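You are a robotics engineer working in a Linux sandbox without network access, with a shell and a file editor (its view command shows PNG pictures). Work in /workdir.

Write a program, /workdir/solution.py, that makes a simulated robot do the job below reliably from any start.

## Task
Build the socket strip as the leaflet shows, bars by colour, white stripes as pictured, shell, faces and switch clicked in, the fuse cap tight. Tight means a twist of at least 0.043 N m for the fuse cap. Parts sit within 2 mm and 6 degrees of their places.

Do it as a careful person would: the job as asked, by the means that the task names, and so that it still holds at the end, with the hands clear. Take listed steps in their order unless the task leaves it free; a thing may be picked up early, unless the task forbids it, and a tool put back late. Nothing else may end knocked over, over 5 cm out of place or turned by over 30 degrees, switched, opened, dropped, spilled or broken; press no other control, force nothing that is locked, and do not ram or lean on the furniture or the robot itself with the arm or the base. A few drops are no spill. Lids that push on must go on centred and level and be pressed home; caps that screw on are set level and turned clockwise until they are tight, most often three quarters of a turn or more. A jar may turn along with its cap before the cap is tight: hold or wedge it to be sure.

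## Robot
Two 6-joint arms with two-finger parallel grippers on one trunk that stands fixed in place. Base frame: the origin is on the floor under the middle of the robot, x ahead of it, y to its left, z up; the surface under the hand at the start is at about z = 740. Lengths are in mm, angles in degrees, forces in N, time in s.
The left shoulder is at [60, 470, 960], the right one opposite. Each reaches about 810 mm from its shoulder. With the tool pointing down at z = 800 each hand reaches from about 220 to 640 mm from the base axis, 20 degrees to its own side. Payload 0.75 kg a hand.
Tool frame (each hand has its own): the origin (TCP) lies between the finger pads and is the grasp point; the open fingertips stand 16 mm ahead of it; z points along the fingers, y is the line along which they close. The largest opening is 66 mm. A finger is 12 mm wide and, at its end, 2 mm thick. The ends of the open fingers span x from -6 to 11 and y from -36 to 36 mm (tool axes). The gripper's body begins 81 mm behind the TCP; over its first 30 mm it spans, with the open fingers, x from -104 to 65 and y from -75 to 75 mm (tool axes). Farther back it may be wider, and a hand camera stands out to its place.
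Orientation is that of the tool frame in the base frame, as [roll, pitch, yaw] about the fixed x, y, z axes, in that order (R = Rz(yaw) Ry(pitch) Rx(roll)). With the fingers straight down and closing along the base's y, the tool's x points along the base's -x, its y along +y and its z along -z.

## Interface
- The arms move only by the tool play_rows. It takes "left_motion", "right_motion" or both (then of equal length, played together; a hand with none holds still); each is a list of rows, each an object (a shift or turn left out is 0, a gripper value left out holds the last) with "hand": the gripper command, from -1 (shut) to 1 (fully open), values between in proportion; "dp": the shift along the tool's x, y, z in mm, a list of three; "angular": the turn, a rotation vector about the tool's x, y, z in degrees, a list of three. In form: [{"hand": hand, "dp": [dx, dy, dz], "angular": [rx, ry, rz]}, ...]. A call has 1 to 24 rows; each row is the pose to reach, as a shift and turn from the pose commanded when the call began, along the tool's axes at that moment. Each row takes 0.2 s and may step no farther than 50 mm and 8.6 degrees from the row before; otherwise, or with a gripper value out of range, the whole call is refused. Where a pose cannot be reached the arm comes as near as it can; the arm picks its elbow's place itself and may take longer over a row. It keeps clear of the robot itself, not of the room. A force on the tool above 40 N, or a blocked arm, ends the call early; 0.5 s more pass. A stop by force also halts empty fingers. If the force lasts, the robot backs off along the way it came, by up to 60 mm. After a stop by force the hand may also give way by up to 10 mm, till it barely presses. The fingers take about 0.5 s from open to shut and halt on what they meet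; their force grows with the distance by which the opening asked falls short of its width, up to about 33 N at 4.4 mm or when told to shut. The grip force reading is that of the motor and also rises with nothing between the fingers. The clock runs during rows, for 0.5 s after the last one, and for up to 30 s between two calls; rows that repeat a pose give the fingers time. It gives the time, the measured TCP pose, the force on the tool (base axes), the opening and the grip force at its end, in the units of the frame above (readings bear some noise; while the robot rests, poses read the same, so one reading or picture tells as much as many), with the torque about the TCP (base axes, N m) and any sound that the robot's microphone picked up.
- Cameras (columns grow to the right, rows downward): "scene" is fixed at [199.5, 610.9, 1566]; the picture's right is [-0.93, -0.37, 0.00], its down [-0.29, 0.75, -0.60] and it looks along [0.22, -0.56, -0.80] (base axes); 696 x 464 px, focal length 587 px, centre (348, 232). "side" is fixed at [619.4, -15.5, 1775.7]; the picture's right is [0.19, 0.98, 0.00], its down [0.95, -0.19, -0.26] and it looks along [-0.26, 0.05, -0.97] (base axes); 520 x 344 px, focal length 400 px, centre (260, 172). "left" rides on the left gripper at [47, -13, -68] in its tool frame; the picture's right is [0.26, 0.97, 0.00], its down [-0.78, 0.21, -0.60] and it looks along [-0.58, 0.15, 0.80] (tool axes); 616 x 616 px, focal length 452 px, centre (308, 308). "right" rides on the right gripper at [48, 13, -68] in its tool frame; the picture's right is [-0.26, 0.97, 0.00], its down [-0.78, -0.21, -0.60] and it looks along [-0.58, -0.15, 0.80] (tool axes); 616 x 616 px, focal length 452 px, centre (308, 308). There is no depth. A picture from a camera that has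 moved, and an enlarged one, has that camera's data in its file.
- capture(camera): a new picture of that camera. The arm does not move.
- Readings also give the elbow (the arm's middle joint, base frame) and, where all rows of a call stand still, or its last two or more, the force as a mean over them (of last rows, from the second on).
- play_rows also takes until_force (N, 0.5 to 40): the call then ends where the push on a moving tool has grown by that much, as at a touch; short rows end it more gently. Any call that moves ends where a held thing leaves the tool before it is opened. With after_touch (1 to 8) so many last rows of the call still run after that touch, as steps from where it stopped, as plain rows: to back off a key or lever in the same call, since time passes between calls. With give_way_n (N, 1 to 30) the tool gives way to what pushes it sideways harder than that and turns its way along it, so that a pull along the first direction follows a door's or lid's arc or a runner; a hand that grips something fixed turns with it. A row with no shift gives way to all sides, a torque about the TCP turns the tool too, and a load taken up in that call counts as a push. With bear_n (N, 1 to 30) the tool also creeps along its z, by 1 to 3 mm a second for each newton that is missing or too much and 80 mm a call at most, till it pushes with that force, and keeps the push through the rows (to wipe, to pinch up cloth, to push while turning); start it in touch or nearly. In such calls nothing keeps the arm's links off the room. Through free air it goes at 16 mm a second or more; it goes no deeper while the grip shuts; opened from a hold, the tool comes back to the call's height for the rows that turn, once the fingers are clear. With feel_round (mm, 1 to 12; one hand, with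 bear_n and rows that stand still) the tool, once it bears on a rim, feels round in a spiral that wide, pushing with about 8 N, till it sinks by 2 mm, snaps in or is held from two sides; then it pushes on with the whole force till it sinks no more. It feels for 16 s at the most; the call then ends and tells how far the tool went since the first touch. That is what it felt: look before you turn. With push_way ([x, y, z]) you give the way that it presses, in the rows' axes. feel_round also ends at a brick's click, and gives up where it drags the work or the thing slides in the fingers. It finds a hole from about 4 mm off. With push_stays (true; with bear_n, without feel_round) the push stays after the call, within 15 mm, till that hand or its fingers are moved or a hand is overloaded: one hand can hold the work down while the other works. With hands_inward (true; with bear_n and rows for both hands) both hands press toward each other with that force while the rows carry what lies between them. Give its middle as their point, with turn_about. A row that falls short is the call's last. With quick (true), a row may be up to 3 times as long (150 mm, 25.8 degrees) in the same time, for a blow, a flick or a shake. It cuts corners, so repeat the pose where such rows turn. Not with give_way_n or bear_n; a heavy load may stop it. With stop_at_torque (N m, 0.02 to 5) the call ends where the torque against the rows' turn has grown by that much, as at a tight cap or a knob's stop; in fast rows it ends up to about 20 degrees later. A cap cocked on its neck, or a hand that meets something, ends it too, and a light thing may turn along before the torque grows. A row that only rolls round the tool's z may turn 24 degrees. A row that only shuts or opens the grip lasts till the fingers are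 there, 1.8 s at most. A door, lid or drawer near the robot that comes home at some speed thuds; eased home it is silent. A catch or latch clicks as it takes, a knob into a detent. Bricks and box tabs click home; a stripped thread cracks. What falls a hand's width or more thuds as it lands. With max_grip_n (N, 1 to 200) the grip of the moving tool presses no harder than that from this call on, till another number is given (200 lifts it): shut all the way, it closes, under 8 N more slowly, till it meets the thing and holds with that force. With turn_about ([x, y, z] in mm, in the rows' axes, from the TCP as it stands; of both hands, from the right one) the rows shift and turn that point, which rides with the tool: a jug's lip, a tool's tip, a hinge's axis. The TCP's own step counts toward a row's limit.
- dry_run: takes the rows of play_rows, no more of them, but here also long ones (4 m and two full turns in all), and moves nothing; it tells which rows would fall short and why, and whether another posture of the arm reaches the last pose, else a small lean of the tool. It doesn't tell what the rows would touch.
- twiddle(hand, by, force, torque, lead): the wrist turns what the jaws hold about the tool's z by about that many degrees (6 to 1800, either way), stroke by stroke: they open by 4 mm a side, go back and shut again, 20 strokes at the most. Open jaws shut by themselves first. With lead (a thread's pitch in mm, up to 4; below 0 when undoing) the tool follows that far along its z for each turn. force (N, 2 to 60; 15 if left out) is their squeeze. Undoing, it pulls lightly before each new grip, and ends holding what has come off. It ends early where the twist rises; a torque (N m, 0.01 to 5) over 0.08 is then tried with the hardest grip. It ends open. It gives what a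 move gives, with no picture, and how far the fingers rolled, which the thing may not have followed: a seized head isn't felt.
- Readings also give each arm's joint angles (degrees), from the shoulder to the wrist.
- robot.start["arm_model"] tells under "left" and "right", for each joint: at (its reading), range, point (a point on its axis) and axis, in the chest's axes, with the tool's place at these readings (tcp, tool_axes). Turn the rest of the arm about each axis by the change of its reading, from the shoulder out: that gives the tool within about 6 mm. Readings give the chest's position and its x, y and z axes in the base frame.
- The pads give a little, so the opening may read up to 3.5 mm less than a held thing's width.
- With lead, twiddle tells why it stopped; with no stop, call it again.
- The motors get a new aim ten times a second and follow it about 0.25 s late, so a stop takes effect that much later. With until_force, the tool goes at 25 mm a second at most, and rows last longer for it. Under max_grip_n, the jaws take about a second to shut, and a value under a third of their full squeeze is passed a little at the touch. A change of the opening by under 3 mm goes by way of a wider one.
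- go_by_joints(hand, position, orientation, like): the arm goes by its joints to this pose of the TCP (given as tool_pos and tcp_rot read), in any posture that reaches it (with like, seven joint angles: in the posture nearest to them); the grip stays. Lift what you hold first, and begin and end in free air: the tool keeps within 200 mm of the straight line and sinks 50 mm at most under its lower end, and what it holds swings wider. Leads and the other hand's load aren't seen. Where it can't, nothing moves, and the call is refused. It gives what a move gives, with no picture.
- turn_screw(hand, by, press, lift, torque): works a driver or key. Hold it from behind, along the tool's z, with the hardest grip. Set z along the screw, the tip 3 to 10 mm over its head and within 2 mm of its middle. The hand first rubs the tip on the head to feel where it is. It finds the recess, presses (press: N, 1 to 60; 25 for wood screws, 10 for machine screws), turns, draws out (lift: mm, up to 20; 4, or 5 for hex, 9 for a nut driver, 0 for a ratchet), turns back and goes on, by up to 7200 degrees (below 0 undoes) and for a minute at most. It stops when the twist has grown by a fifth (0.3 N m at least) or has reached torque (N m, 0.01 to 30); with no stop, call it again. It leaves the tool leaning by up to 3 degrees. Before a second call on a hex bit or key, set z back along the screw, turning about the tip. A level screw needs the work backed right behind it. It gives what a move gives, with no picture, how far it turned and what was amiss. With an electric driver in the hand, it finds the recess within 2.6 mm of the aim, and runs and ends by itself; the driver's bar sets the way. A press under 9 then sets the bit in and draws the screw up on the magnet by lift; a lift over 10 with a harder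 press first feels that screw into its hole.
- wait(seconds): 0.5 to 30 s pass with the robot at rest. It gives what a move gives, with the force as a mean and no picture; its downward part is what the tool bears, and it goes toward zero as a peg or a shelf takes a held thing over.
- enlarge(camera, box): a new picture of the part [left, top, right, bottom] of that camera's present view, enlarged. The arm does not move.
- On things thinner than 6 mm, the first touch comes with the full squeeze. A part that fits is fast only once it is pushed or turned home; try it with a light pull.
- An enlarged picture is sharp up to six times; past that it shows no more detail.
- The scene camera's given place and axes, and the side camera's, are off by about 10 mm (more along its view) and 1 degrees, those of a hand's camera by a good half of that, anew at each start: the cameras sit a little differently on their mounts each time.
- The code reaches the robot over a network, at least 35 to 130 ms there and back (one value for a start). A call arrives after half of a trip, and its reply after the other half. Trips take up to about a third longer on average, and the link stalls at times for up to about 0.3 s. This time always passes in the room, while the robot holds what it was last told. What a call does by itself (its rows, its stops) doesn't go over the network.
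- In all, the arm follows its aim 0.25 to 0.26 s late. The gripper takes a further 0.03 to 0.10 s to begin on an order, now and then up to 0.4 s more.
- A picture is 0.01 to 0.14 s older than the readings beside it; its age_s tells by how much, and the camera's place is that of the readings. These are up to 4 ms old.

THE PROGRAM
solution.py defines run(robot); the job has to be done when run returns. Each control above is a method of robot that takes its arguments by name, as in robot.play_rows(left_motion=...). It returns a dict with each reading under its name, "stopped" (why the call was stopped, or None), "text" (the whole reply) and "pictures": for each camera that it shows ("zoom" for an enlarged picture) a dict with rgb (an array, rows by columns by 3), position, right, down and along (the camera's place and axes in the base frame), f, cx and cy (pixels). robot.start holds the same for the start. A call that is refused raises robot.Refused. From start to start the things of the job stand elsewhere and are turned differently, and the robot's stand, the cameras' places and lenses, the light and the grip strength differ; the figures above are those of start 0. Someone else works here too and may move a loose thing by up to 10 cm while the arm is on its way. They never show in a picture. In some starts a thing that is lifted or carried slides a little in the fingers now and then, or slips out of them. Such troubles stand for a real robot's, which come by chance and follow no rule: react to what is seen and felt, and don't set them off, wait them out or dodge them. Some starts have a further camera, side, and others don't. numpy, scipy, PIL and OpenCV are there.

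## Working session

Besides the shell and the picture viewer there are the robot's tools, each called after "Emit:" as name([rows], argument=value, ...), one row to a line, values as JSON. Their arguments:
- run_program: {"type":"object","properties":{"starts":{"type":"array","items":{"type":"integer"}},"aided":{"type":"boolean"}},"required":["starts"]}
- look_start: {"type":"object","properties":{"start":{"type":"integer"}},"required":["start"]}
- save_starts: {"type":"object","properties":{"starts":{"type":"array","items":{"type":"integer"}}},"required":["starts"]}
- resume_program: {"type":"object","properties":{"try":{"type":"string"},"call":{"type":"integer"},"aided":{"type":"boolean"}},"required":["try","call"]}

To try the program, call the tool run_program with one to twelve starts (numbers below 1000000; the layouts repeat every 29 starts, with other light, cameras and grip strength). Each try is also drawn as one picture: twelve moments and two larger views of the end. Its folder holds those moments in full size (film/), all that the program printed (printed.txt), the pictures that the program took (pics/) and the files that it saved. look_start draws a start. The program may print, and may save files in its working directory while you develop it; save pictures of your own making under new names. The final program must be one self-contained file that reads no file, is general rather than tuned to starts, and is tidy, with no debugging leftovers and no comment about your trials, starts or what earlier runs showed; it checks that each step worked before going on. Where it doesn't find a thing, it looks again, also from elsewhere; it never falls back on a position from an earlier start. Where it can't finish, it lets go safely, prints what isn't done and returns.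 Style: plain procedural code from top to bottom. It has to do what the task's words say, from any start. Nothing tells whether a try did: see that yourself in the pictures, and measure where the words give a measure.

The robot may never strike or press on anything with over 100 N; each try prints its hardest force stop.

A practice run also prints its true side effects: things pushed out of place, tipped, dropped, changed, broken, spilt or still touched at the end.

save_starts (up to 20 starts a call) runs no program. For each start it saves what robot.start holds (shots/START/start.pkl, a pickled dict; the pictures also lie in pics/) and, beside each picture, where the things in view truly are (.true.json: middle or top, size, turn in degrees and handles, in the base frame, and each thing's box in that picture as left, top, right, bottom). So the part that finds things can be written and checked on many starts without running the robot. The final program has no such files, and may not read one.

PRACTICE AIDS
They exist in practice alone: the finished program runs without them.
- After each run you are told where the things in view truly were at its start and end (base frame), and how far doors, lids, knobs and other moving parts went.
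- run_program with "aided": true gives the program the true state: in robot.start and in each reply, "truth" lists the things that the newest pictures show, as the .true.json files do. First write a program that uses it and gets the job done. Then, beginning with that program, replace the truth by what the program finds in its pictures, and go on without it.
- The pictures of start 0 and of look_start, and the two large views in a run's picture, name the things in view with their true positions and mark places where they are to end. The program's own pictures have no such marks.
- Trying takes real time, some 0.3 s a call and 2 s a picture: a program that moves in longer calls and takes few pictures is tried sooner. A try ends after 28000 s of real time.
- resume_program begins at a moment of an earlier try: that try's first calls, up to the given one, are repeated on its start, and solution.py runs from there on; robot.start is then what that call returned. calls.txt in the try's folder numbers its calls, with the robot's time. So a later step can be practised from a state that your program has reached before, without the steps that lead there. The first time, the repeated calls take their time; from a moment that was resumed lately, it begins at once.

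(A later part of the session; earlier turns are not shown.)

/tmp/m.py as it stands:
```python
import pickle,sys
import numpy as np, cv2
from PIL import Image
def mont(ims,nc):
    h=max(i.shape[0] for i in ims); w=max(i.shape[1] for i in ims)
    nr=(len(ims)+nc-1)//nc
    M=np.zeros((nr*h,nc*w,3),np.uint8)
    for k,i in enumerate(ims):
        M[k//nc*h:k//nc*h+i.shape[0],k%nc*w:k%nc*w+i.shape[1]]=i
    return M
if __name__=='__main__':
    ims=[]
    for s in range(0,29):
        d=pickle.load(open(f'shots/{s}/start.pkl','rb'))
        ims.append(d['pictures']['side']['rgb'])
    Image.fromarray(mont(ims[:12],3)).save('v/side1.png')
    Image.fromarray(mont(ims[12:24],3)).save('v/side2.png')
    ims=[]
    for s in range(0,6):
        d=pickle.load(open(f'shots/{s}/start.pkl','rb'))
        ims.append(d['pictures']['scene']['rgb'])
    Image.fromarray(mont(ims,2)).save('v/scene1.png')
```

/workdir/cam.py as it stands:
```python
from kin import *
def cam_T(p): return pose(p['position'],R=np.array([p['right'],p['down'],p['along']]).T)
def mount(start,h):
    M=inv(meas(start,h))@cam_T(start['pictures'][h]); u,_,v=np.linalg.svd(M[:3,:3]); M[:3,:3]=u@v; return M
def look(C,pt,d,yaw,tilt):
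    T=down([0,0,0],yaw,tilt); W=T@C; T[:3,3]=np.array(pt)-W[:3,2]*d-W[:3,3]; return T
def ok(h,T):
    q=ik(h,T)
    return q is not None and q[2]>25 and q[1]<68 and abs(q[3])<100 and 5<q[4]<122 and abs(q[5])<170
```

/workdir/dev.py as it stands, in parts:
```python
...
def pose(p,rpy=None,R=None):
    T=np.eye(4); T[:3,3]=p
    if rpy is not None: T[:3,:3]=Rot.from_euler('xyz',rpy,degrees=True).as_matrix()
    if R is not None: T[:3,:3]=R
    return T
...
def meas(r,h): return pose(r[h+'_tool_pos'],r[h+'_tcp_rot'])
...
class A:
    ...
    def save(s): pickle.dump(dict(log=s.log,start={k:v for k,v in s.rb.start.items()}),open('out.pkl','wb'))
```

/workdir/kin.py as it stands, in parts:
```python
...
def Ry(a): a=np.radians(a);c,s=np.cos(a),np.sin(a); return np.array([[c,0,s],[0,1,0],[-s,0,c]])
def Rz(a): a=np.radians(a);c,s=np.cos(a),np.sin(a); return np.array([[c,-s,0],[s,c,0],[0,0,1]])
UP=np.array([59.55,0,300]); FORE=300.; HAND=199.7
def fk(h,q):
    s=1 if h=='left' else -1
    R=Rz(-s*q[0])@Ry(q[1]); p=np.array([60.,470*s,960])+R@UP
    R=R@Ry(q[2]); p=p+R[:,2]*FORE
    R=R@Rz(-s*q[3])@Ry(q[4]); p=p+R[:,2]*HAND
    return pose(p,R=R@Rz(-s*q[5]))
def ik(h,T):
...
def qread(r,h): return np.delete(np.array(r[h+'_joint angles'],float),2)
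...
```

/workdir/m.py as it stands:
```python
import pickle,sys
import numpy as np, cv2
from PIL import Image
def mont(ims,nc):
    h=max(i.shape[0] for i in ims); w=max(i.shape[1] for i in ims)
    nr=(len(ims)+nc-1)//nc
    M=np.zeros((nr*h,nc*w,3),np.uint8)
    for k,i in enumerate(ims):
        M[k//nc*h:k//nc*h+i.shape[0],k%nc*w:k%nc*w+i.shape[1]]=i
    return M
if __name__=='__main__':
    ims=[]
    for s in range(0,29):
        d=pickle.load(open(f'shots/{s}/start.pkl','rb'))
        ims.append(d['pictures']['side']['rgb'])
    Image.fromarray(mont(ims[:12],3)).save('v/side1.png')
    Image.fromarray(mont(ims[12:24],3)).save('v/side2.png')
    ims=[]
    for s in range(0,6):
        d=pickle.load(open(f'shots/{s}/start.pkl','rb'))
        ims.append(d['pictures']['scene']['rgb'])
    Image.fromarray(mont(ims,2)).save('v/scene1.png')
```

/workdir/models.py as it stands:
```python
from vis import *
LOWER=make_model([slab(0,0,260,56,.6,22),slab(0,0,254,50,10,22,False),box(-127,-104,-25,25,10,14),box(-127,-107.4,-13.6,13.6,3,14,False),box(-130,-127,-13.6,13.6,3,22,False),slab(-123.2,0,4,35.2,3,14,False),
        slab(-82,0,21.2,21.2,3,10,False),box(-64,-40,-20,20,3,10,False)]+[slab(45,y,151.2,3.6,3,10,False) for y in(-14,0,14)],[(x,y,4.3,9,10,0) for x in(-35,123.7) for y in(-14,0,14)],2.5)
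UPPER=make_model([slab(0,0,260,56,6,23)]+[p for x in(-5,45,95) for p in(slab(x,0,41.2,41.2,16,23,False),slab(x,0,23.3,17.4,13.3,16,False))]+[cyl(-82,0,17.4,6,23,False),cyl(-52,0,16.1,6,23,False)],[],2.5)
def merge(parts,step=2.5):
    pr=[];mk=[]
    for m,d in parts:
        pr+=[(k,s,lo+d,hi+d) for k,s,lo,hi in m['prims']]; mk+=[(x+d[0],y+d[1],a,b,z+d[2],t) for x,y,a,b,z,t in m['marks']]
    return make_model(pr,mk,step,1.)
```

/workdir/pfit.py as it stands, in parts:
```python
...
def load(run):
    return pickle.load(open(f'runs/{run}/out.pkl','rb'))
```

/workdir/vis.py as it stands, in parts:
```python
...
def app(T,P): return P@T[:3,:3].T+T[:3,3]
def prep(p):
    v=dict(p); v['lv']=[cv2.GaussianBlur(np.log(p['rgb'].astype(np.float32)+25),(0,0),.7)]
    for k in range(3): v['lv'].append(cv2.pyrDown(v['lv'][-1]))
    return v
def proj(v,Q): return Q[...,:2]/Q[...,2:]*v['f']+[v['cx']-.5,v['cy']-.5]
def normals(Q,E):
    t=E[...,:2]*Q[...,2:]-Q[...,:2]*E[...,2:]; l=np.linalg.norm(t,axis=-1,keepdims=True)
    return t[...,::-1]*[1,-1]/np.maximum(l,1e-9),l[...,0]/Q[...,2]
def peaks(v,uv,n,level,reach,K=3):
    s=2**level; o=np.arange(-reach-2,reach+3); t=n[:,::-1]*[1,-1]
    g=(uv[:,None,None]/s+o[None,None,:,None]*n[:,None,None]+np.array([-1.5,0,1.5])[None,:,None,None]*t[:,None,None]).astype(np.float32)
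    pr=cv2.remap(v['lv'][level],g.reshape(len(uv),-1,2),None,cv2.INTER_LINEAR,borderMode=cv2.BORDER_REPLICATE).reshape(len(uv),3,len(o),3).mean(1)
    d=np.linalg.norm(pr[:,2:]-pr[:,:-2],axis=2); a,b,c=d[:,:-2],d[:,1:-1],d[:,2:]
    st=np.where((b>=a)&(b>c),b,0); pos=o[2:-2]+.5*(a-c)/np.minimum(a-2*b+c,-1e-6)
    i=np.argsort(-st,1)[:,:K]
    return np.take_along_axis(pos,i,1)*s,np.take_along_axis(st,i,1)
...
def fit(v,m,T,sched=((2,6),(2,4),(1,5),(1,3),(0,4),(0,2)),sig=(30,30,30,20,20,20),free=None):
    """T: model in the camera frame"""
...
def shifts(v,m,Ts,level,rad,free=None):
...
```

```bash
cd /workdir; export OPENBLAS_NUM_THREADS=1; cat > a.py <<'E'
from pfit import *
from models import *
BOTH=merge([(LOWER,np.zeros(3)),(UPPER,np.array([0,-95,0.]))])
W=pose([509,70,751],[0,0,-90])
out={}
for s in (0,29,58,87):
    o=load(f'009_start{s}'); R=[]
    for l in o['log']:
        if l.get('name')!='cal': continue
        h=l['h']; C=mount(o['start'],h); v=prep(l['pic']); T=inv(cam_T(v))@W
        T2,sc,f=max([fit(v,BOTH,c[1]) for c in shifts(v,BOTH,[pose([0,0,z],[0,0,r])@T for r in(-4,-2,0,2,4) for z in(-10,5)],2,16)[:3]],key=lambda t:t[1])
        R.append(dict(h=h,q=qread(l['r'],h),M=meas(l['r'],h),cam=cam_T(v),C=C,T=T2,sc=sc,H=f['H'],c=app(T2,(BOTH['lo']+BOTH['hi'])/2)))
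    out[s]=R; print(s,np.sort([r['sc'] for r in R])[[0,1,2,3,4,6,10,30]])
    for mode in range(3):
        for n in('rep','wait'):
            E=np.array([qread(l['r'],'left')-ik('left',l['cmd']) for l in o['log'] if l.get('name')==n+str(mode)]); P=np.array([meas(l['r'],'left')[:3,3]-l['cmd'][:3,3] for l in o['log'] if l.get('name')==n+str(mode)])
            if s<30: print(n,mode,E.mean(0),E.std(0),P.mean(0),P.std(0))
    if s==0: ims=[l['pic']['rgb'] for l in o['log'] if l.get('name')=='other']+[l['pic']['rgb'] for l in o['log'] if l.get('name')=='fing'][:6][::2]+[[l['pic']['rgb'] for l in o['log'] if l.get('name')=='fing'][5]]
pickle.dump(out,open('cal.pkl','wb'))
Image.fromarray(mont([cv2.resize((255*(i/255.)**.6).astype(np.uint8),(400,400),interpolation=cv2.INTER_AREA) for i in ims],4)).save('v/a.png')
E
time python3 a.py
```

```text
0 [0.22 0.4  0.41 0.44 0.45 0.48 0.5  0.56]
rep 0 [0.14 0.5  0.13 0.21 0.22 0.25] [0.07 0.12 0.22 0.12 0.22 0.17] [-2.98  0.15 -5.07] [0.37 0.63 0.77]
wait 0 [0.12 0.55 0.19 0.17 0.17 0.23] [0.09 0.12 0.19 0.11 0.2  0.17] [-2.96  0.55 -5.86] [0.24 0.61 0.72]
rep 1 [0.22 0.56 0.04 0.14 0.24 0.21] [0.04 0.14 0.13 0.1  0.17 0.13] [-3.24 -0.42 -5.18] [0.28 0.39 1.07]
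wait 1 [0.22 0.61 0.1  0.1  0.19 0.18] [0.04 0.11 0.15 0.07 0.15 0.14] [-3.14 -0.07 -5.84] [0.2  0.29 0.88]
rep 2 [0.23 0.56 0.08 0.15 0.22 0.23] [0.06 0.1  0.08 0.11 0.1  0.17] [-3.41 -0.39 -5.6 ] [0.37 0.47 0.58]
wait 2 [0.23 0.62 0.12 0.11 0.22 0.17] [0.06 0.08 0.1  0.1  0.1  0.14] [-3.36 -0.06 -6.06] [0.36 0.43 0.46]
29 [0.29 0.3  0.38 0.38 0.38 0.4  0.47 0.55]
rep 0 [ 0.2   0.49 -0.2   0.17  0.5   0.31] [0.17 0.17 0.3  0.1  0.26 0.16] [-2.75 -0.78 -3.43] [1.03 0.88 0.98]
wait 0 [ 0.19  0.54 -0.11  0.13  0.42  0.22] [0.16 0.18 0.38 0.12 0.32 0.16] [-2.66 -0.17 -4.36] [1.01 0.89 0.99]
rep 1 [0.21 0.47 0.07 0.19 0.33 0.09] [0.11 0.12 0.18 0.09 0.12 0.14] [-3.35 -0.11 -4.63] [0.68 0.68 0.77]
wait 1 [0.18 0.55 0.1  0.14 0.33 0.08] [0.09 0.11 0.16 0.09 0.15 0.13] [-3.39  0.19 -5.29] [0.84 0.81 0.82]
rep 2 [0.25 0.47 0.17 0.11 0.12 0.28] [0.05 0.08 0.19 0.11 0.16 0.15] [-3.38 -0.5  -5.05] [0.35 0.64 0.58]
wait 2 [0.24 0.51 0.21 0.09 0.09 0.27] [0.05 0.08 0.18 0.11 0.16 0.13] [-3.36 -0.2  -5.52] [0.35 0.57 0.5 ]
58 [0.26 0.31 0.36 0.37 0.37 0.38 0.41 0.45]
87 [0.29 0.38 0.4  0.41 0.41 0.44 0.45 0.55]
real	1m21.699s
user	1m21.275s
sys	0m0.380s
```

View /workdir/v/a.png

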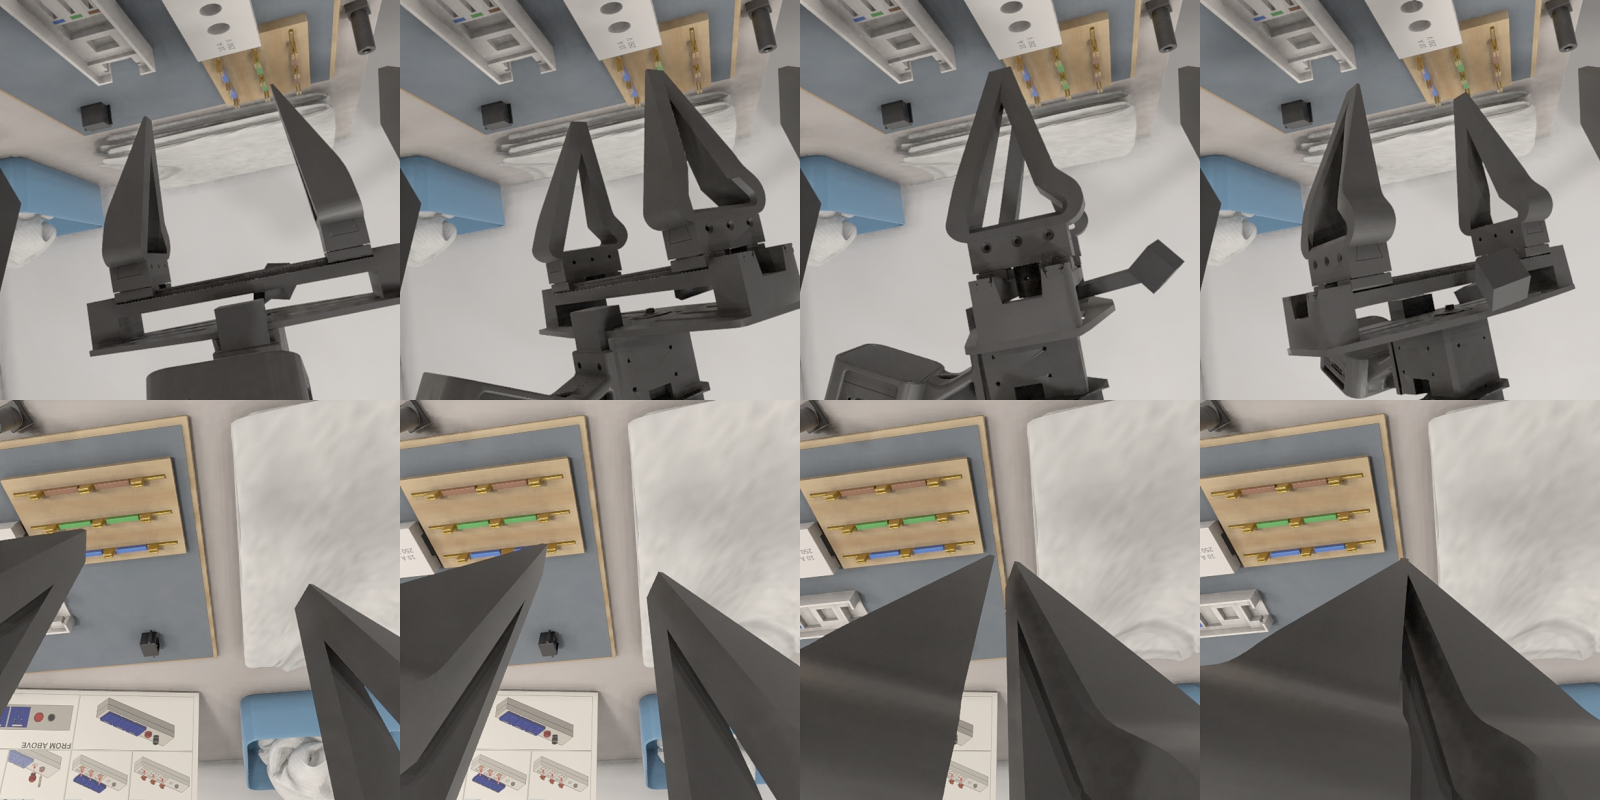

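```bash
cd /workdir; export OPENBLAS_NUM_THREADS=1; cat > a.py <<'E'
from cam import *
from scipy.optimize import least_squares
D=pickle.load(open('cal.pkl','rb')); W=pose([509,70,751],[0,0,-90])
def X(x): return pose(x[:3],R=rv(x[3:6]))
def feats(h,q):
    # gravity lever arms (dm) of the hand about shoulder, elbow, forearm roll, wrist
    s=1 if h=='left' else -1
    R1=Rz(-s*q[0])@Ry(q[1]); p1=R1@UP; R2=R1@Ry(q[2]); p2=p1+R2[:,2]*300; R3=R2@Rz(-s*q[3])@Ry(q[4]); z=R3[:,2]
    g=np.array([0,0,-1.]); ax=R1[:,1]
    t=lambda r,a: np.cross(r,g)@a
    return np.array([t(p1,ax)/300,t(R2[:,2],ax),t(z,ax),t(z,-s*R2[:,2]),t(z,R3[:,1])])
def model(x,r,mode):
    f=feats(r['h'],r['q']); dq=x[:6].copy()
    if mode>=1: dq+=[0,x[12]*f[0]+x[13]*f[1]+x[14]*f[2],x[15]*f[1]+x[16]*f[2],x[17]*f[3],x[18]*f[4],0]
    T=fk(r['h'],r['q']+dq)@r['C']@X(x[6:12])
    if mode>=2: T=X(x[19:25]*[1,1,1,.1,.1,.1])@T
    return T
for s in D:
  for h in('left','right'):
    R=[r for r in D[s] if r['h']==h and r['sc']>.36]
    for r in R: r['q']=ik(h,r['M']); 
    def res(x,mode):
        out=[]
        for r in R:
            T=inv(model(x,r,mode))@W; c=app(inv(r['T']),r['c']) if 0 else (inv(r['T'])@np.r_[r['c'],1])
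            out.append(np.r_[(T@c)[:3]-r['c'],lg(T[:3,:3]@r['T'][:3,:3].T)*3])
        return np.r_[np.ravel(out),x*.03]
    for mode in (0,1,2):
        a=least_squares(res,np.zeros(25),args=(mode,),loss='soft_l1',f_scale=.5); e=a.fun[:-25].reshape(-1,6)
        print(s,h[0],mode,np.median(np.abs(e),0)*1.48/[1,1,1,3,3,3],*( [a.x[:6],a.x[6:12]] if mode<2 else []),a.x[12:19] if mode==1 else a.x[19:] if mode==2 else '')
E
time python3 a.py
```

```text
0 l 0 [1.63 1.91 1.21 0.14 0.17 0.17] [ 1.1  -1.03  2.07 -0.72 -4.19  0.11] [-0.83 -5.04  4.93 -0.26 -0.24  0.56] 
0 l 1 [0.95 0.76 0.82 0.28 0.21 0.16] [ 1.06 -0.09 -0.11 -0.7  -4.23  0.03] [-0.72 -5.33  6.58 -0.08 -0.25  0.58] [ 0.89 -1.96  0.64  2.63 -1.26  0.45  1.4 ]
0 l 2 [0.26 0.22 0.32 0.05 0.08 0.04] [-5.58  0.79  1.04  0.26 -1.66  4.5 ]
0 r 0 [0.64 1.34 0.75 0.07 0.09 0.13] [ 0.23 -0.87  1.23  1.   -3.54  1.57] [ 4.54 -6.05  7.38  0.12  1.1  -1.9 ] 
0 r 1 [0.47 0.55 0.28 0.1  0.1  0.14] [ 0.26 -2.67  3.28  1.05 -3.41  1.45] [ 4.2  -6.7   8.43  0.11  0.97 -1.83] [ 0.47  1.36  0.06 -2.08 -0.55  0.59  0.17]
0 r 2 [0.29 0.22 0.22 0.06 0.04 0.04] [-7.5   0.27  3.5   0.05 -0.07 -5.92]
29 l 0 [1.3  2.03 1.14 0.15 0.18 0.17] [ 1.09 -0.97  2.1  -0.69 -4.28 -1.42] [ 2.92  0.1   4.42  0.37  0.14 -1.21] 
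29 l 1 [0.96 0.69 0.5  0.21 0.2  0.13] [ 1.07 -0.61  0.12 -0.68 -4.21 -1.55] [ 3.18 -0.6   6.37  0.53  0.18 -1.25] [ 0.87 -1.36  1.1   2.34 -1.55  0.61  1.29]
29 l 2 [0.2  0.25 0.21 0.06 0.07 0.03] [-5.96  1.57  1.68  0.59 -1.41  4.89]
29 r 0 [0.7  1.32 1.   0.08 0.07 0.1 ] [ 0.18 -0.8   1.19  1.02 -3.55 -0.63] [ -0.54  -1.49 -14.25   0.23   0.18  -0.05] 
29 r 1 [0.41 0.37 0.42 0.13 0.11 0.11] [ 0.22 -2.62  2.81  1.07 -3.28 -0.78] [ -0.96  -2.61 -12.92   0.22   0.02   0.05] [ 0.45  1.42 -0.36 -1.8   0.24  0.74 -0.28]
29 r 2 [0.29 0.23 0.3  0.06 0.07 0.05] [-7.81  3.38  4.58  1.88 -1.03 -5.8 ]
58 l 0 [1.36 1.83 1.13 0.18 0.23 0.18] [ 1.08 -1.02  2.03 -0.7  -4.15  0.84] [-3.47 -4.95  8.28 -0.13 -1.41  1.55] 
58 l 1 [1.21 1.01 0.47 0.29 0.23 0.17] [ 1.06 -0.45 -0.02 -0.69 -4.33  0.68] [-3.21 -4.81  9.39  0.05 -1.38  1.47] [ 0.85 -1.52  0.89  2.6  -1.37  0.13  1.19]
58 l 2 [0.24 0.39 0.4  0.07 0.1  0.05] [-5.86  0.45  1.27  0.36 -1.51  4.68]
58 r 0 [0.65 1.31 0.85 0.11 0.1  0.09] [ 0.23 -1.03  1.31  1.   -3.53  0.33] [ 1.88  4.85 -8.4   0.11  0.56 -1.18] 
58 r 1 [0.76 0.31 0.66 0.17 0.12 0.09] [ 0.27 -2.78  3.5   1.04 -3.41  0.21] [ 1.54  4.41 -7.63  0.09  0.43 -1.06] [ 0.47  1.36  0.07 -2.22 -0.57  0.57  0.11]
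58 r 2 [0.54 0.53 0.41 0.14 0.05 0.06] [-3.48  4.32  4.32  3.38 -3.44 -2.38]
87 l 0 [0.87 2.46 1.24 0.11 0.15 0.17] [ 1.12 -1.04  1.97 -0.74 -4.14 -0.35] [-0.6  -1.32 -4.45  0.27 -0.34  0.82] 
87 l 1 [0.94 0.95 0.73 0.26 0.16 0.12] [ 1.09 -0.7   0.   -0.71 -4.17 -0.45] [-0.46 -1.63 -3.25  0.42 -0.31  0.81] [ 0.75 -1.16  0.9   2.37 -1.4   0.61  1.43]
87 l 2 [0.18 0.3  0.34 0.04 0.07 0.07] [-6.55  3.23  0.13  1.57 -0.6   5.5 ]
87 r 0 [0.61 1.51 0.78 0.08 0.06 0.15] [ 0.22 -0.91  1.25  1.01 -3.53  0.06] [ 0.9  -4.49 -6.63 -0.3   0.31 -0.69] 
87 r 1 [0.42 0.42 0.5  0.08 0.1  0.15] [ 0.25 -2.64  3.34  1.07 -3.39 -0.06] [ 0.57 -4.97 -6.11 -0.33  0.17 -0.61] [ 0.44  1.41  0.13 -2.16 -0.68  0.54  0.07]
87 r 2 [0.26 0.17 0.19 0.06 0.05 0.06] [-8.1   1.41  3.68  0.83  0.14 -6.23]
real	1m55.541s
user	1m55.186s
sys	0m0.100s
```

```bash
cd /workdir; export OPENBLAS_NUM_THREADS=1; cat > a.py <<'E'
from pfit import *
o=load('009_start0')
F=[l for l in o['log'] if l.get('name')=='fing']
print([l['r'][l['h']+'_gripper_width'] for l in F])
g=lambda i:(255*np.clip(i/160.,0,1)**.6).astype(np.uint8)
ims=[cv2.resize(g(F[k]['pic']['rgb'][150:450,x:x+300]),None,fx=1.5,fy=1.5,interpolation=cv2.INTER_CUBIC) for k,x in((0,0),(0,316),(2,130))]
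O=[l for l in o['log'] if l.get('name')=='other']
ims+=[cv2.resize(g(O[k]['pic']['rgb'][80:480,x:x+400]),(450,450),interpolation=cv2.INTER_CUBIC) for k,x in((0,216),(2,100),(3,130))]
Image.fromarray(mont(ims,3)).save('v/a.png')
E
python3 a.py
```

```text
[65.9, 49.9, 32.8, 16.9, 5.9, 0.3, 66.2, 50.3, 33.1, 17.2, 5.9, 0.0]
```

View /workdir/v/a.png

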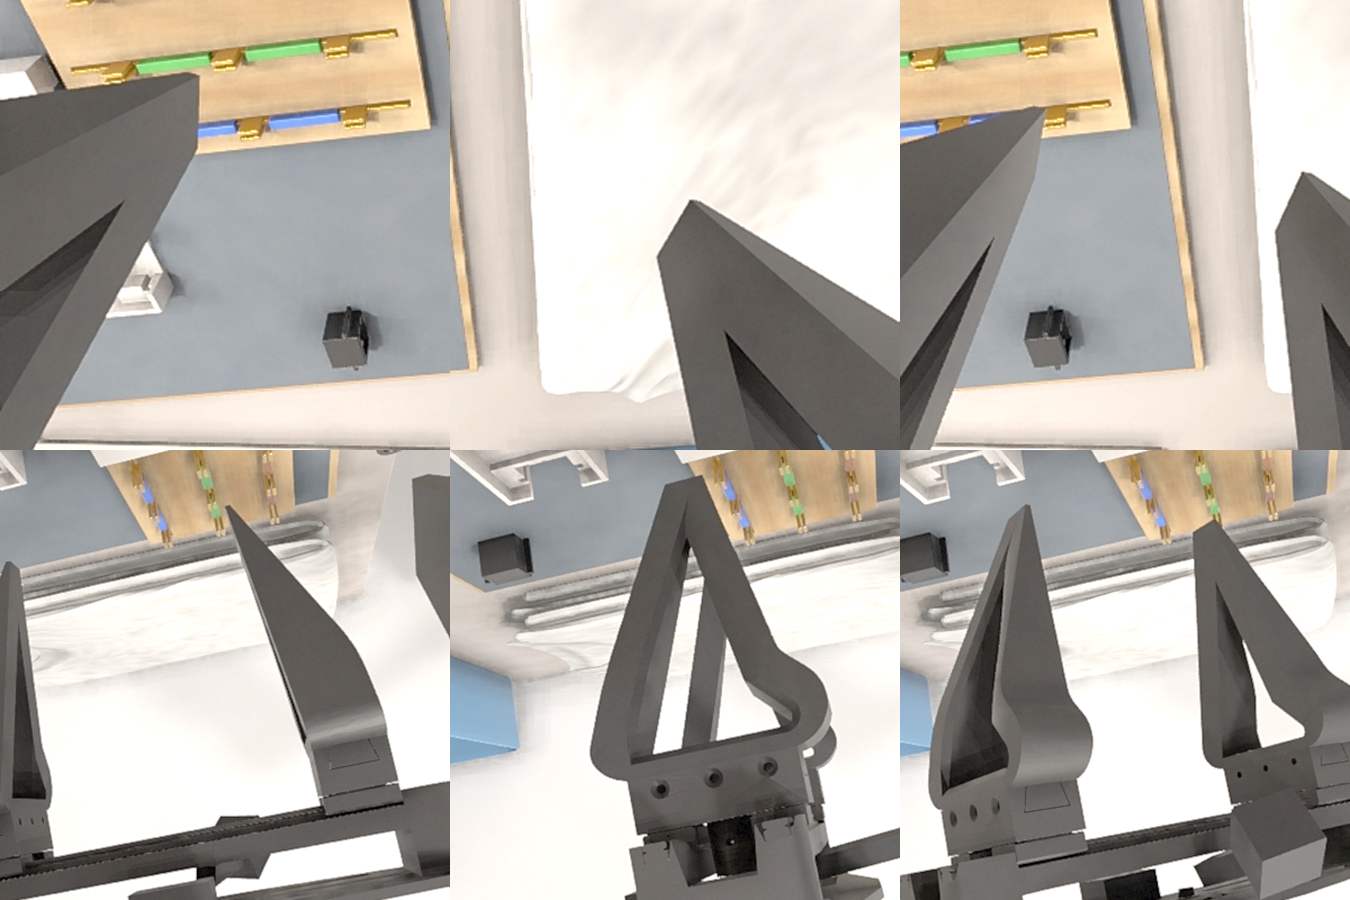

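```bash
cd /workdir; export OPENBLAS_NUM_THREADS=1; cat > calib.py <<'E'
from cam import *
def spin(axis,deg):
    a=np.radians(deg); c,s=np.cos(a),np.sin(a); R=np.zeros(np.shape(a)+(3,3)); i,j=(axis+1)%3,(axis+2)%3
    R[...,axis,axis]=1; R[...,i,i]=R[...,j,j]=c; R[...,j,i]=s; R[...,i,j]=-s; return R
def rvb(v): return Rot.from_rotvec(v.reshape(-1,3),degrees=True).as_matrix().reshape(v.shape+(3,))
def mk(R,p):
    T=np.zeros(R.shape[:-2]+(4,4)); T[...,:3,:3]=R; T[...,:3,3]=p; T[...,3,3]=1; return T
NP=27
def fkx(h,q,x):
    s=1 if h=='left' else -1
    a,b=np.radians(q[...,1]+11),np.radians(q[...,1]+q[...,2]); q4,q5=np.radians(q[...,3]),np.radians(q[...,4])
    up,fo=np.sin(a),np.sin(b); ha=np.sin(b)*np.cos(q5)+np.cos(b)*np.sin(q5)*np.cos(q4)
    wr=np.sin(b)*np.cos(q4)*np.cos(q5)+np.cos(b)*np.sin(q5); ro=np.sin(b)*np.sin(q4)*np.sin(q5)
    q=q+x[...,:6]; z=0*q[...,0]
    q=q+np.stack([z,x[...,17]*up+x[...,18]*fo+x[...,19]*ha,x[...,20]*fo+x[...,21]*ha,x[...,22]*ro,x[...,23]*wr,z],-1)
    R=spin(0,x[...,15]+z)@spin(1,x[...,16]+z)@spin(2,-s*q[...,0])@spin(1,q[...,1]); p=np.array([60.,470*s,960])+x[...,12:15]+R@UP*(1+x[...,24:25]/300)
    R=R@spin(1,q[...,2]); p=p+R[...,2]*(FORE+x[...,25:26])
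    R=R@spin(2,-s*q[...,3])@spin(1,q[...,4]); p=p+R[...,2]*(HAND+x[...,26:27])
    return mk(R@spin(2,-s*q[...,5]),p)
def solve(h,R,sig,W,its=8):
    q=np.array([r['q'] for r in R]); C=R[0]['C']; To=np.array([r['T'] for r in R]); c=np.array([r['c'] for r in R]); cm=np.einsum('nij,nj->ni',inv(To),np.c_[c,np.ones(len(c))])
    x=np.zeros(NP); s=np.array([.3,.3,.4,.08,.08,.06])
    def res(x):
        T=inv(fkx(h,q,x[:,None])@C@mk(rvb(x[:,9:12]),x[:,6:9])[:,None])@W
        return np.concatenate([np.einsum('knij,nj->kni',T,cm)[...,:3]-c,Rot.from_matrix((T[...,:3,:3]@To[:,:3,:3].transpose(0,2,1)).reshape(-1,3,3)).as_rotvec(degrees=True).reshape(len(x),-1,3)],-1)/s
    for it in range(its):
        e=res(x+np.r_[np.zeros((1,NP)),np.eye(NP)*1e-3]); J=((e[1:]-e[0])/1e-3).reshape(NP,-1).T
        w=np.repeat(1/(1+(e[0]**2).sum(1)/(12*max(1,4.**(4-it)))),6)
        x-=np.linalg.solve(J.T@(J*w[:,None])+np.diag(1/sig**2),J.T@(w*e[0].ravel())+x/sig**2)
    return x,e[0]*s
E
cat > a.py <<'E'
from calib import *
D=pickle.load(open('cal.pkl','rb')); W=pose([509,70,751],[0,0,-90])
out={}
for s in (0,29,58,87):
  for h in('left','right'):
    R=[r for r in D[s] if r['h']==h and r['sc']>.36]
    for r in R: r['q']=ik(h,r['M'])
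    for name,on in (('base',range(12,15)),('base+tilt',range(12,17)),('base+comp',[12,13,14,*range(17,24)]),('len',range(24,27)),('base+len',[12,13,14,24,25,26]),('all',range(12,26))):
        sig=np.r_[[4]*6,8,8,12,1,1,1,[1e-4]*15]; full=np.r_[sig[:12],10,10,10,1,1,[1.5]*7,5,5,5]; sig[list(on)]=full[list(on)]
        x,e=solve(h,R,sig,W)
        if s in(0,87): print(s,h[0],name,np.median(np.abs(e),0)*1.48,x[:6],x[list(on)])
    out[s,h]=x
pickle.dump(out,open('calx.pkl','wb'))
E
time python3 a.py
```

```text
0 l base [0.39 0.21 0.33 0.04 0.07 0.05] [ 0.29  0.19 -0.06 -0.71 -3.47 -1.23] [-12.25   1.11   0.61]
0 l base+tilt [0.25 0.17 0.33 0.03 0.06 0.04] [ 0.31  0.18 -0.04 -0.63 -3.48 -1.23] [-12.07   1.22   0.7    0.09  -0.1 ]
0 l base+comp [0.37 0.24 0.36 0.05 0.07 0.05] [ 0.29  0.36 -0.43 -0.71 -3.52 -1.23] [-12.04   0.92   0.93   0.04  -0.28  -0.09   0.5    0.14  -0.02   0.07]
0 l len [0.89 0.69 1.12 0.08 0.2  0.15] [ 1.11  0.04  0.41 -0.73 -3.79 -0.48] [-4.63 -4.76  0.94]
0 l base+len [0.32 0.28 0.31 0.04 0.07 0.05] [ 0.29  0.2  -0.08 -0.71 -3.47 -1.22] [-11.65   0.57   0.09  -0.29  -0.63   1.6 ]
0 l all [0.23 0.22 0.33 0.04 0.06 0.04] [ 0.31  0.77 -0.42 -0.63 -3.51 -1.23] [-11.48   0.65   0.58   0.12  -0.08  -0.01  -0.61  -0.12   0.39   0.03  -0.03   0.1   -0.08  -0.88]
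0 r base [0.29 0.27 0.25 0.07 0.03 0.05] [-0.37  0.1  -0.08  0.95 -3.32 -1.04] [-11.35  -0.11   1.29]
0 r base+tilt [0.3  0.28 0.25 0.07 0.04 0.05] [-0.37  0.1  -0.09  0.94 -3.31 -1.04] [-11.42  -0.08   1.2    0.02   0.02]
0 r base+comp [0.3  0.23 0.28 0.06 0.04 0.04] [-0.39  0.58 -0.45  0.94 -3.36 -1.06] [-12.12  -0.6    2.94  -0.1   -0.24  -0.1    0.24   0.17  -0.05   0.02]
0 r len [0.57 0.65 0.63 0.08 0.08 0.11] [ 0.24 -0.23  0.33  1.04 -3.35 -0.48] [-0.65 -3.14  1.7 ]
0 r base+len [0.29 0.28 0.26 0.07 0.04 0.05] [-0.37  0.1  -0.08  0.95 -3.31 -1.03] [-11.31  -0.08   1.17   0.07  -0.07   1.65]
0 r all [0.3  0.21 0.23 0.06 0.05 0.04] [-0.37  0.97 -0.59  0.94 -3.35 -1.04] [-11.79  -0.5    2.48   0.04  -0.02  -0.18  -0.44  -0.06   0.26   0.26  -0.07  -0.16   0.54  -1.06]
87 l base [0.25 0.36 0.39 0.04 0.06 0.06] [ 0.34  0.23 -0.18 -0.71 -3.42 -1.89] [-12.16   1.34   0.35]
87 l base+tilt [0.25 0.32 0.35 0.05 0.06 0.06] [ 0.35  0.08 -0.13 -0.63 -3.42 -1.89] [-11.89   1.32   0.65   0.18  -0.01]
87 l base+comp [0.25 0.35 0.42 0.06 0.08 0.05] [ 0.34  0.29 -0.33 -0.71 -3.45 -1.89] [-12.14   1.36   1.35  -0.03  -0.03  -0.03   0.18   0.01  -0.15   0.11]
87 l len [1.28 1.01 0.94 0.08 0.17 0.12] [ 1.14  0.05  0.34 -0.73 -3.76 -1.16] [-4.56 -4.56 -0.83]
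87 l base+len [0.29 0.33 0.45 0.04 0.06 0.07] [ 0.34  0.25 -0.17 -0.71 -3.45 -1.9 ] [-11.9    1.01   0.58  -0.47  -0.12  -0.16]
87 l all [0.26 0.24 0.31 0.04 0.06 0.06] [ 0.35  0.23 -0.   -0.62 -3.42 -1.9 ] [-11.55   1.01   1.05   0.2   -0.01  -0.06  -0.02  -0.03  -0.24  -0.12  -0.07   0.12  -0.37  -0.6 ]
87 r base [0.29 0.17 0.18 0.07 0.06 0.06] [-0.41  0.15 -0.14  0.96 -3.31 -1.18] [-12.14  -0.09   1.98]
87 r base+tilt [0.29 0.17 0.23 0.05 0.05 0.06] [-0.43  0.13 -0.15  0.93 -3.29 -1.2 ] [-12.28   0.01   1.8    0.03   0.07]
87 r base+comp [0.22 0.19 0.21 0.07 0.06 0.06] [-0.41  0.5  -0.27  0.95 -3.34 -1.18] [-12.61  -0.69   3.01  -0.12  -0.1   -0.04  -0.     0.04  -0.04  -0.04]
87 r len [0.51 0.9  0.78 0.07 0.06 0.15] [ 0.24 -0.26  0.37  1.04 -3.37 -0.59] [-0.79 -3.11 -0.19]
87 r base+len [0.25 0.18 0.12 0.07 0.06 0.06] [-0.41  0.14 -0.14  0.96 -3.3  -1.18] [-12.47  -0.47   1.78   0.32   0.21  -0.11]
87 r all [0.21 0.18 0.19 0.05 0.05 0.05] [-0.41  0.76 -0.47  0.93 -3.31 -1.18] [-12.86  -0.88   2.26   0.09   0.02  -0.19  -0.19   0.05   0.09   0.14  -0.05  -0.25   0.67  -0.64]
real	0m1.622s
user	0m1.577s
sys	0m0.044s
```

```bash
cd /workdir; export OPENBLAS_NUM_THREADS=1; cat > a.py <<'E'
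from pfit import *
from calib import *
X=pickle.load(open('calx.pkl','rb'))
names='zt xf xb sf sb e si t so xa za wf wb'.split()
p0=np.array([16,4,-4,.4,-.25,0,0,1.5,.4,0,-2,.4,-.25])
def edges(p,w,eye):
    zt,xf,xb,sf,sb,e,si,t,so,xa,za,wf,wb=p; S=[]
    for s in(-1,1):
        pt=lambda x,d,o=0:np.array([x,s*(w/2+e+si*d+o),zt-d])
        L=40; da=zt-za
        S+=[(pt(xf,0,t),pt(xf+sf*L,L,t+so*L),s,'of'),(pt(xf,0),pt(xf+sf*L,L),s,'if'),(pt(xb,0),pt(xb+sb*L,L),s,'ib'),(pt(xf,0),pt(xb,0),s,'tip'),(pt(xf,0),pt(xf,0,t),s,'end'),
            (pt(xa,da),pt(xa+wf*20,da+20),s,'wf'),(pt(xa,da),pt(xa+wb*20,da+20),s,'wb')]
    P=[];D=[]
    for a,b,s,n in S:
        k={'tip':8,'end':1}.get(n,16); u=(np.arange(k)+.5)/k; P.append(a+u[:,None]*(b-a)); D.append(np.tile((b-a)/np.linalg.norm(b-a),(k,1)))
    return np.concatenate(P),np.concatenate(D)
data=[];C0={}
for s in(0,29,58,87):
    o=load(f'009_start{s}')
    for l in o['log']:
        if l.get('name')=='fing' and l['r'][l['h']+'_gripper_width']>30:
            h=l['h']; x=X[s,h]; C0[s,h]=mount(o['start'],h)@pose(x[6:9],R=rv(x[9:12])); data.append(((s,h),l['r'][h+'_gripper_width'],prep(l['pic'])))
    del o
keys=list(C0); NPAR=len(p0)
def pix(x,key,w,v):
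    k=NPAR+6*keys.index(key); C=pose(x[k:k+3],R=rv(x[k+3:k+6]))@C0[key]; P,D=edges(x[:NPAR],w,None); T=inv(C); Q=app(T,P)
    return proj(v,Q),normals(Q,D@T[:3,:3].T)[0]
x0=np.r_[p0,np.zeros(6*len(keys))]; x=x0.copy(); sig=np.r_[[.01,3,3,.2,.2,1,.05,1,.2,3,5,.2,.2],np.tile([.5,.5,1.5,.1,.1,1.5],len(keys))]
for lev,reach in [(2,8)]*4+[(1,6)]*4+[(0,5)]*4+[(0,2)]*2:
    A=np.diag(1/sig**2);b=(x0-x)/sig**2;ee=[]
    for key,w,v in data:
        uv,n=pix(x,key,w,v); k=(uv>5).all(1)&(uv<610).all(1); pos,st=peaks(v,uv,n,lev,reach); s=max(.7,reach*2**lev*.35)
        ww=(st/(st+.1))**2/(1+(pos/s)**2)**2; j=ww.argmax(1); y=pos[np.arange(len(j)),j]; ww=ww.max(1)*k/s**2
        idx=list(range(NPAR))+list(range(NPAR+6*keys.index(key),NPAR+6*keys.index(key)+6)); J=np.zeros((len(uv),len(x)))
        for i in idx: J[:,i]=((pix(x+1e-3*np.eye(len(x))[i],key,w,v)[0]-uv)*n).sum(1)/1e-3
        A+=J.T@(J*ww[:,None]); b+=J.T@(ww*y); ee.append((ww*y*y).sum()/ww.sum())
    x+=np.linalg.solve(A,b)
print(' '.join(f'{n}={v:.3f}' for n,v in zip(names,x))); print(x[NPAR:].reshape(-1,6)); print(np.sqrt(ee))
ims=[]
for key,w,v in [data[i] for i in(0,2,9)]:
    im=(255*(v['rgb']/255.)**.6).astype(np.uint8)
    for u in pix(x,key,w,v)[0]: cv2.circle(im,(int(u[0]*8),int(u[1]*8)),10,(255,0,255),-1,cv2.LINE_AA,3)
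    ims.append(im[130:])
Image.fromarray(mont(ims,3)).save('v/a.png')
E
time python3 a.py
```

```text
zt=16.000 xf=8.176 xb=-1.782 sf=0.194 sb=-0.353 e=-0.000 si=0.096 t=1.656 so=0.356 xa=-6.360 za=2.975 wf=0.643 wb=-0.355
[[-0.23 -0.07  0.05  0.01  0.04 -0.47]
 [ 0.2  -0.12 -1.25  0.01 -0.01 -0.06]
 [-0.24 -0.03  0.01 -0.01  0.04 -0.56]
 [ 0.01  0.4  -0.3   0.05 -0.02 -0.31]
 [-0.09 -0.25  0.22  0.   -0.01  0.14]
 [ 0.22 -0.39 -0.72  0.06 -0.04 -0.48]
 [-0.16  0.01 -0.18  0.01  0.01  0.27]
 [ 0.3   0.24 -0.92  0.01  0.01 -0.21]]
[0.19 0.17 0.28 0.2  0.25 0.2  0.21 0.2  0.33 0.19 0.19 0.24 0.2  0.24 0.2  0.26 0.26 0.23 0.25 0.22 0.4  0.23 0.26 0.23]
real	0m4.403s
user	0m4.043s
sys	0m0.340s
```

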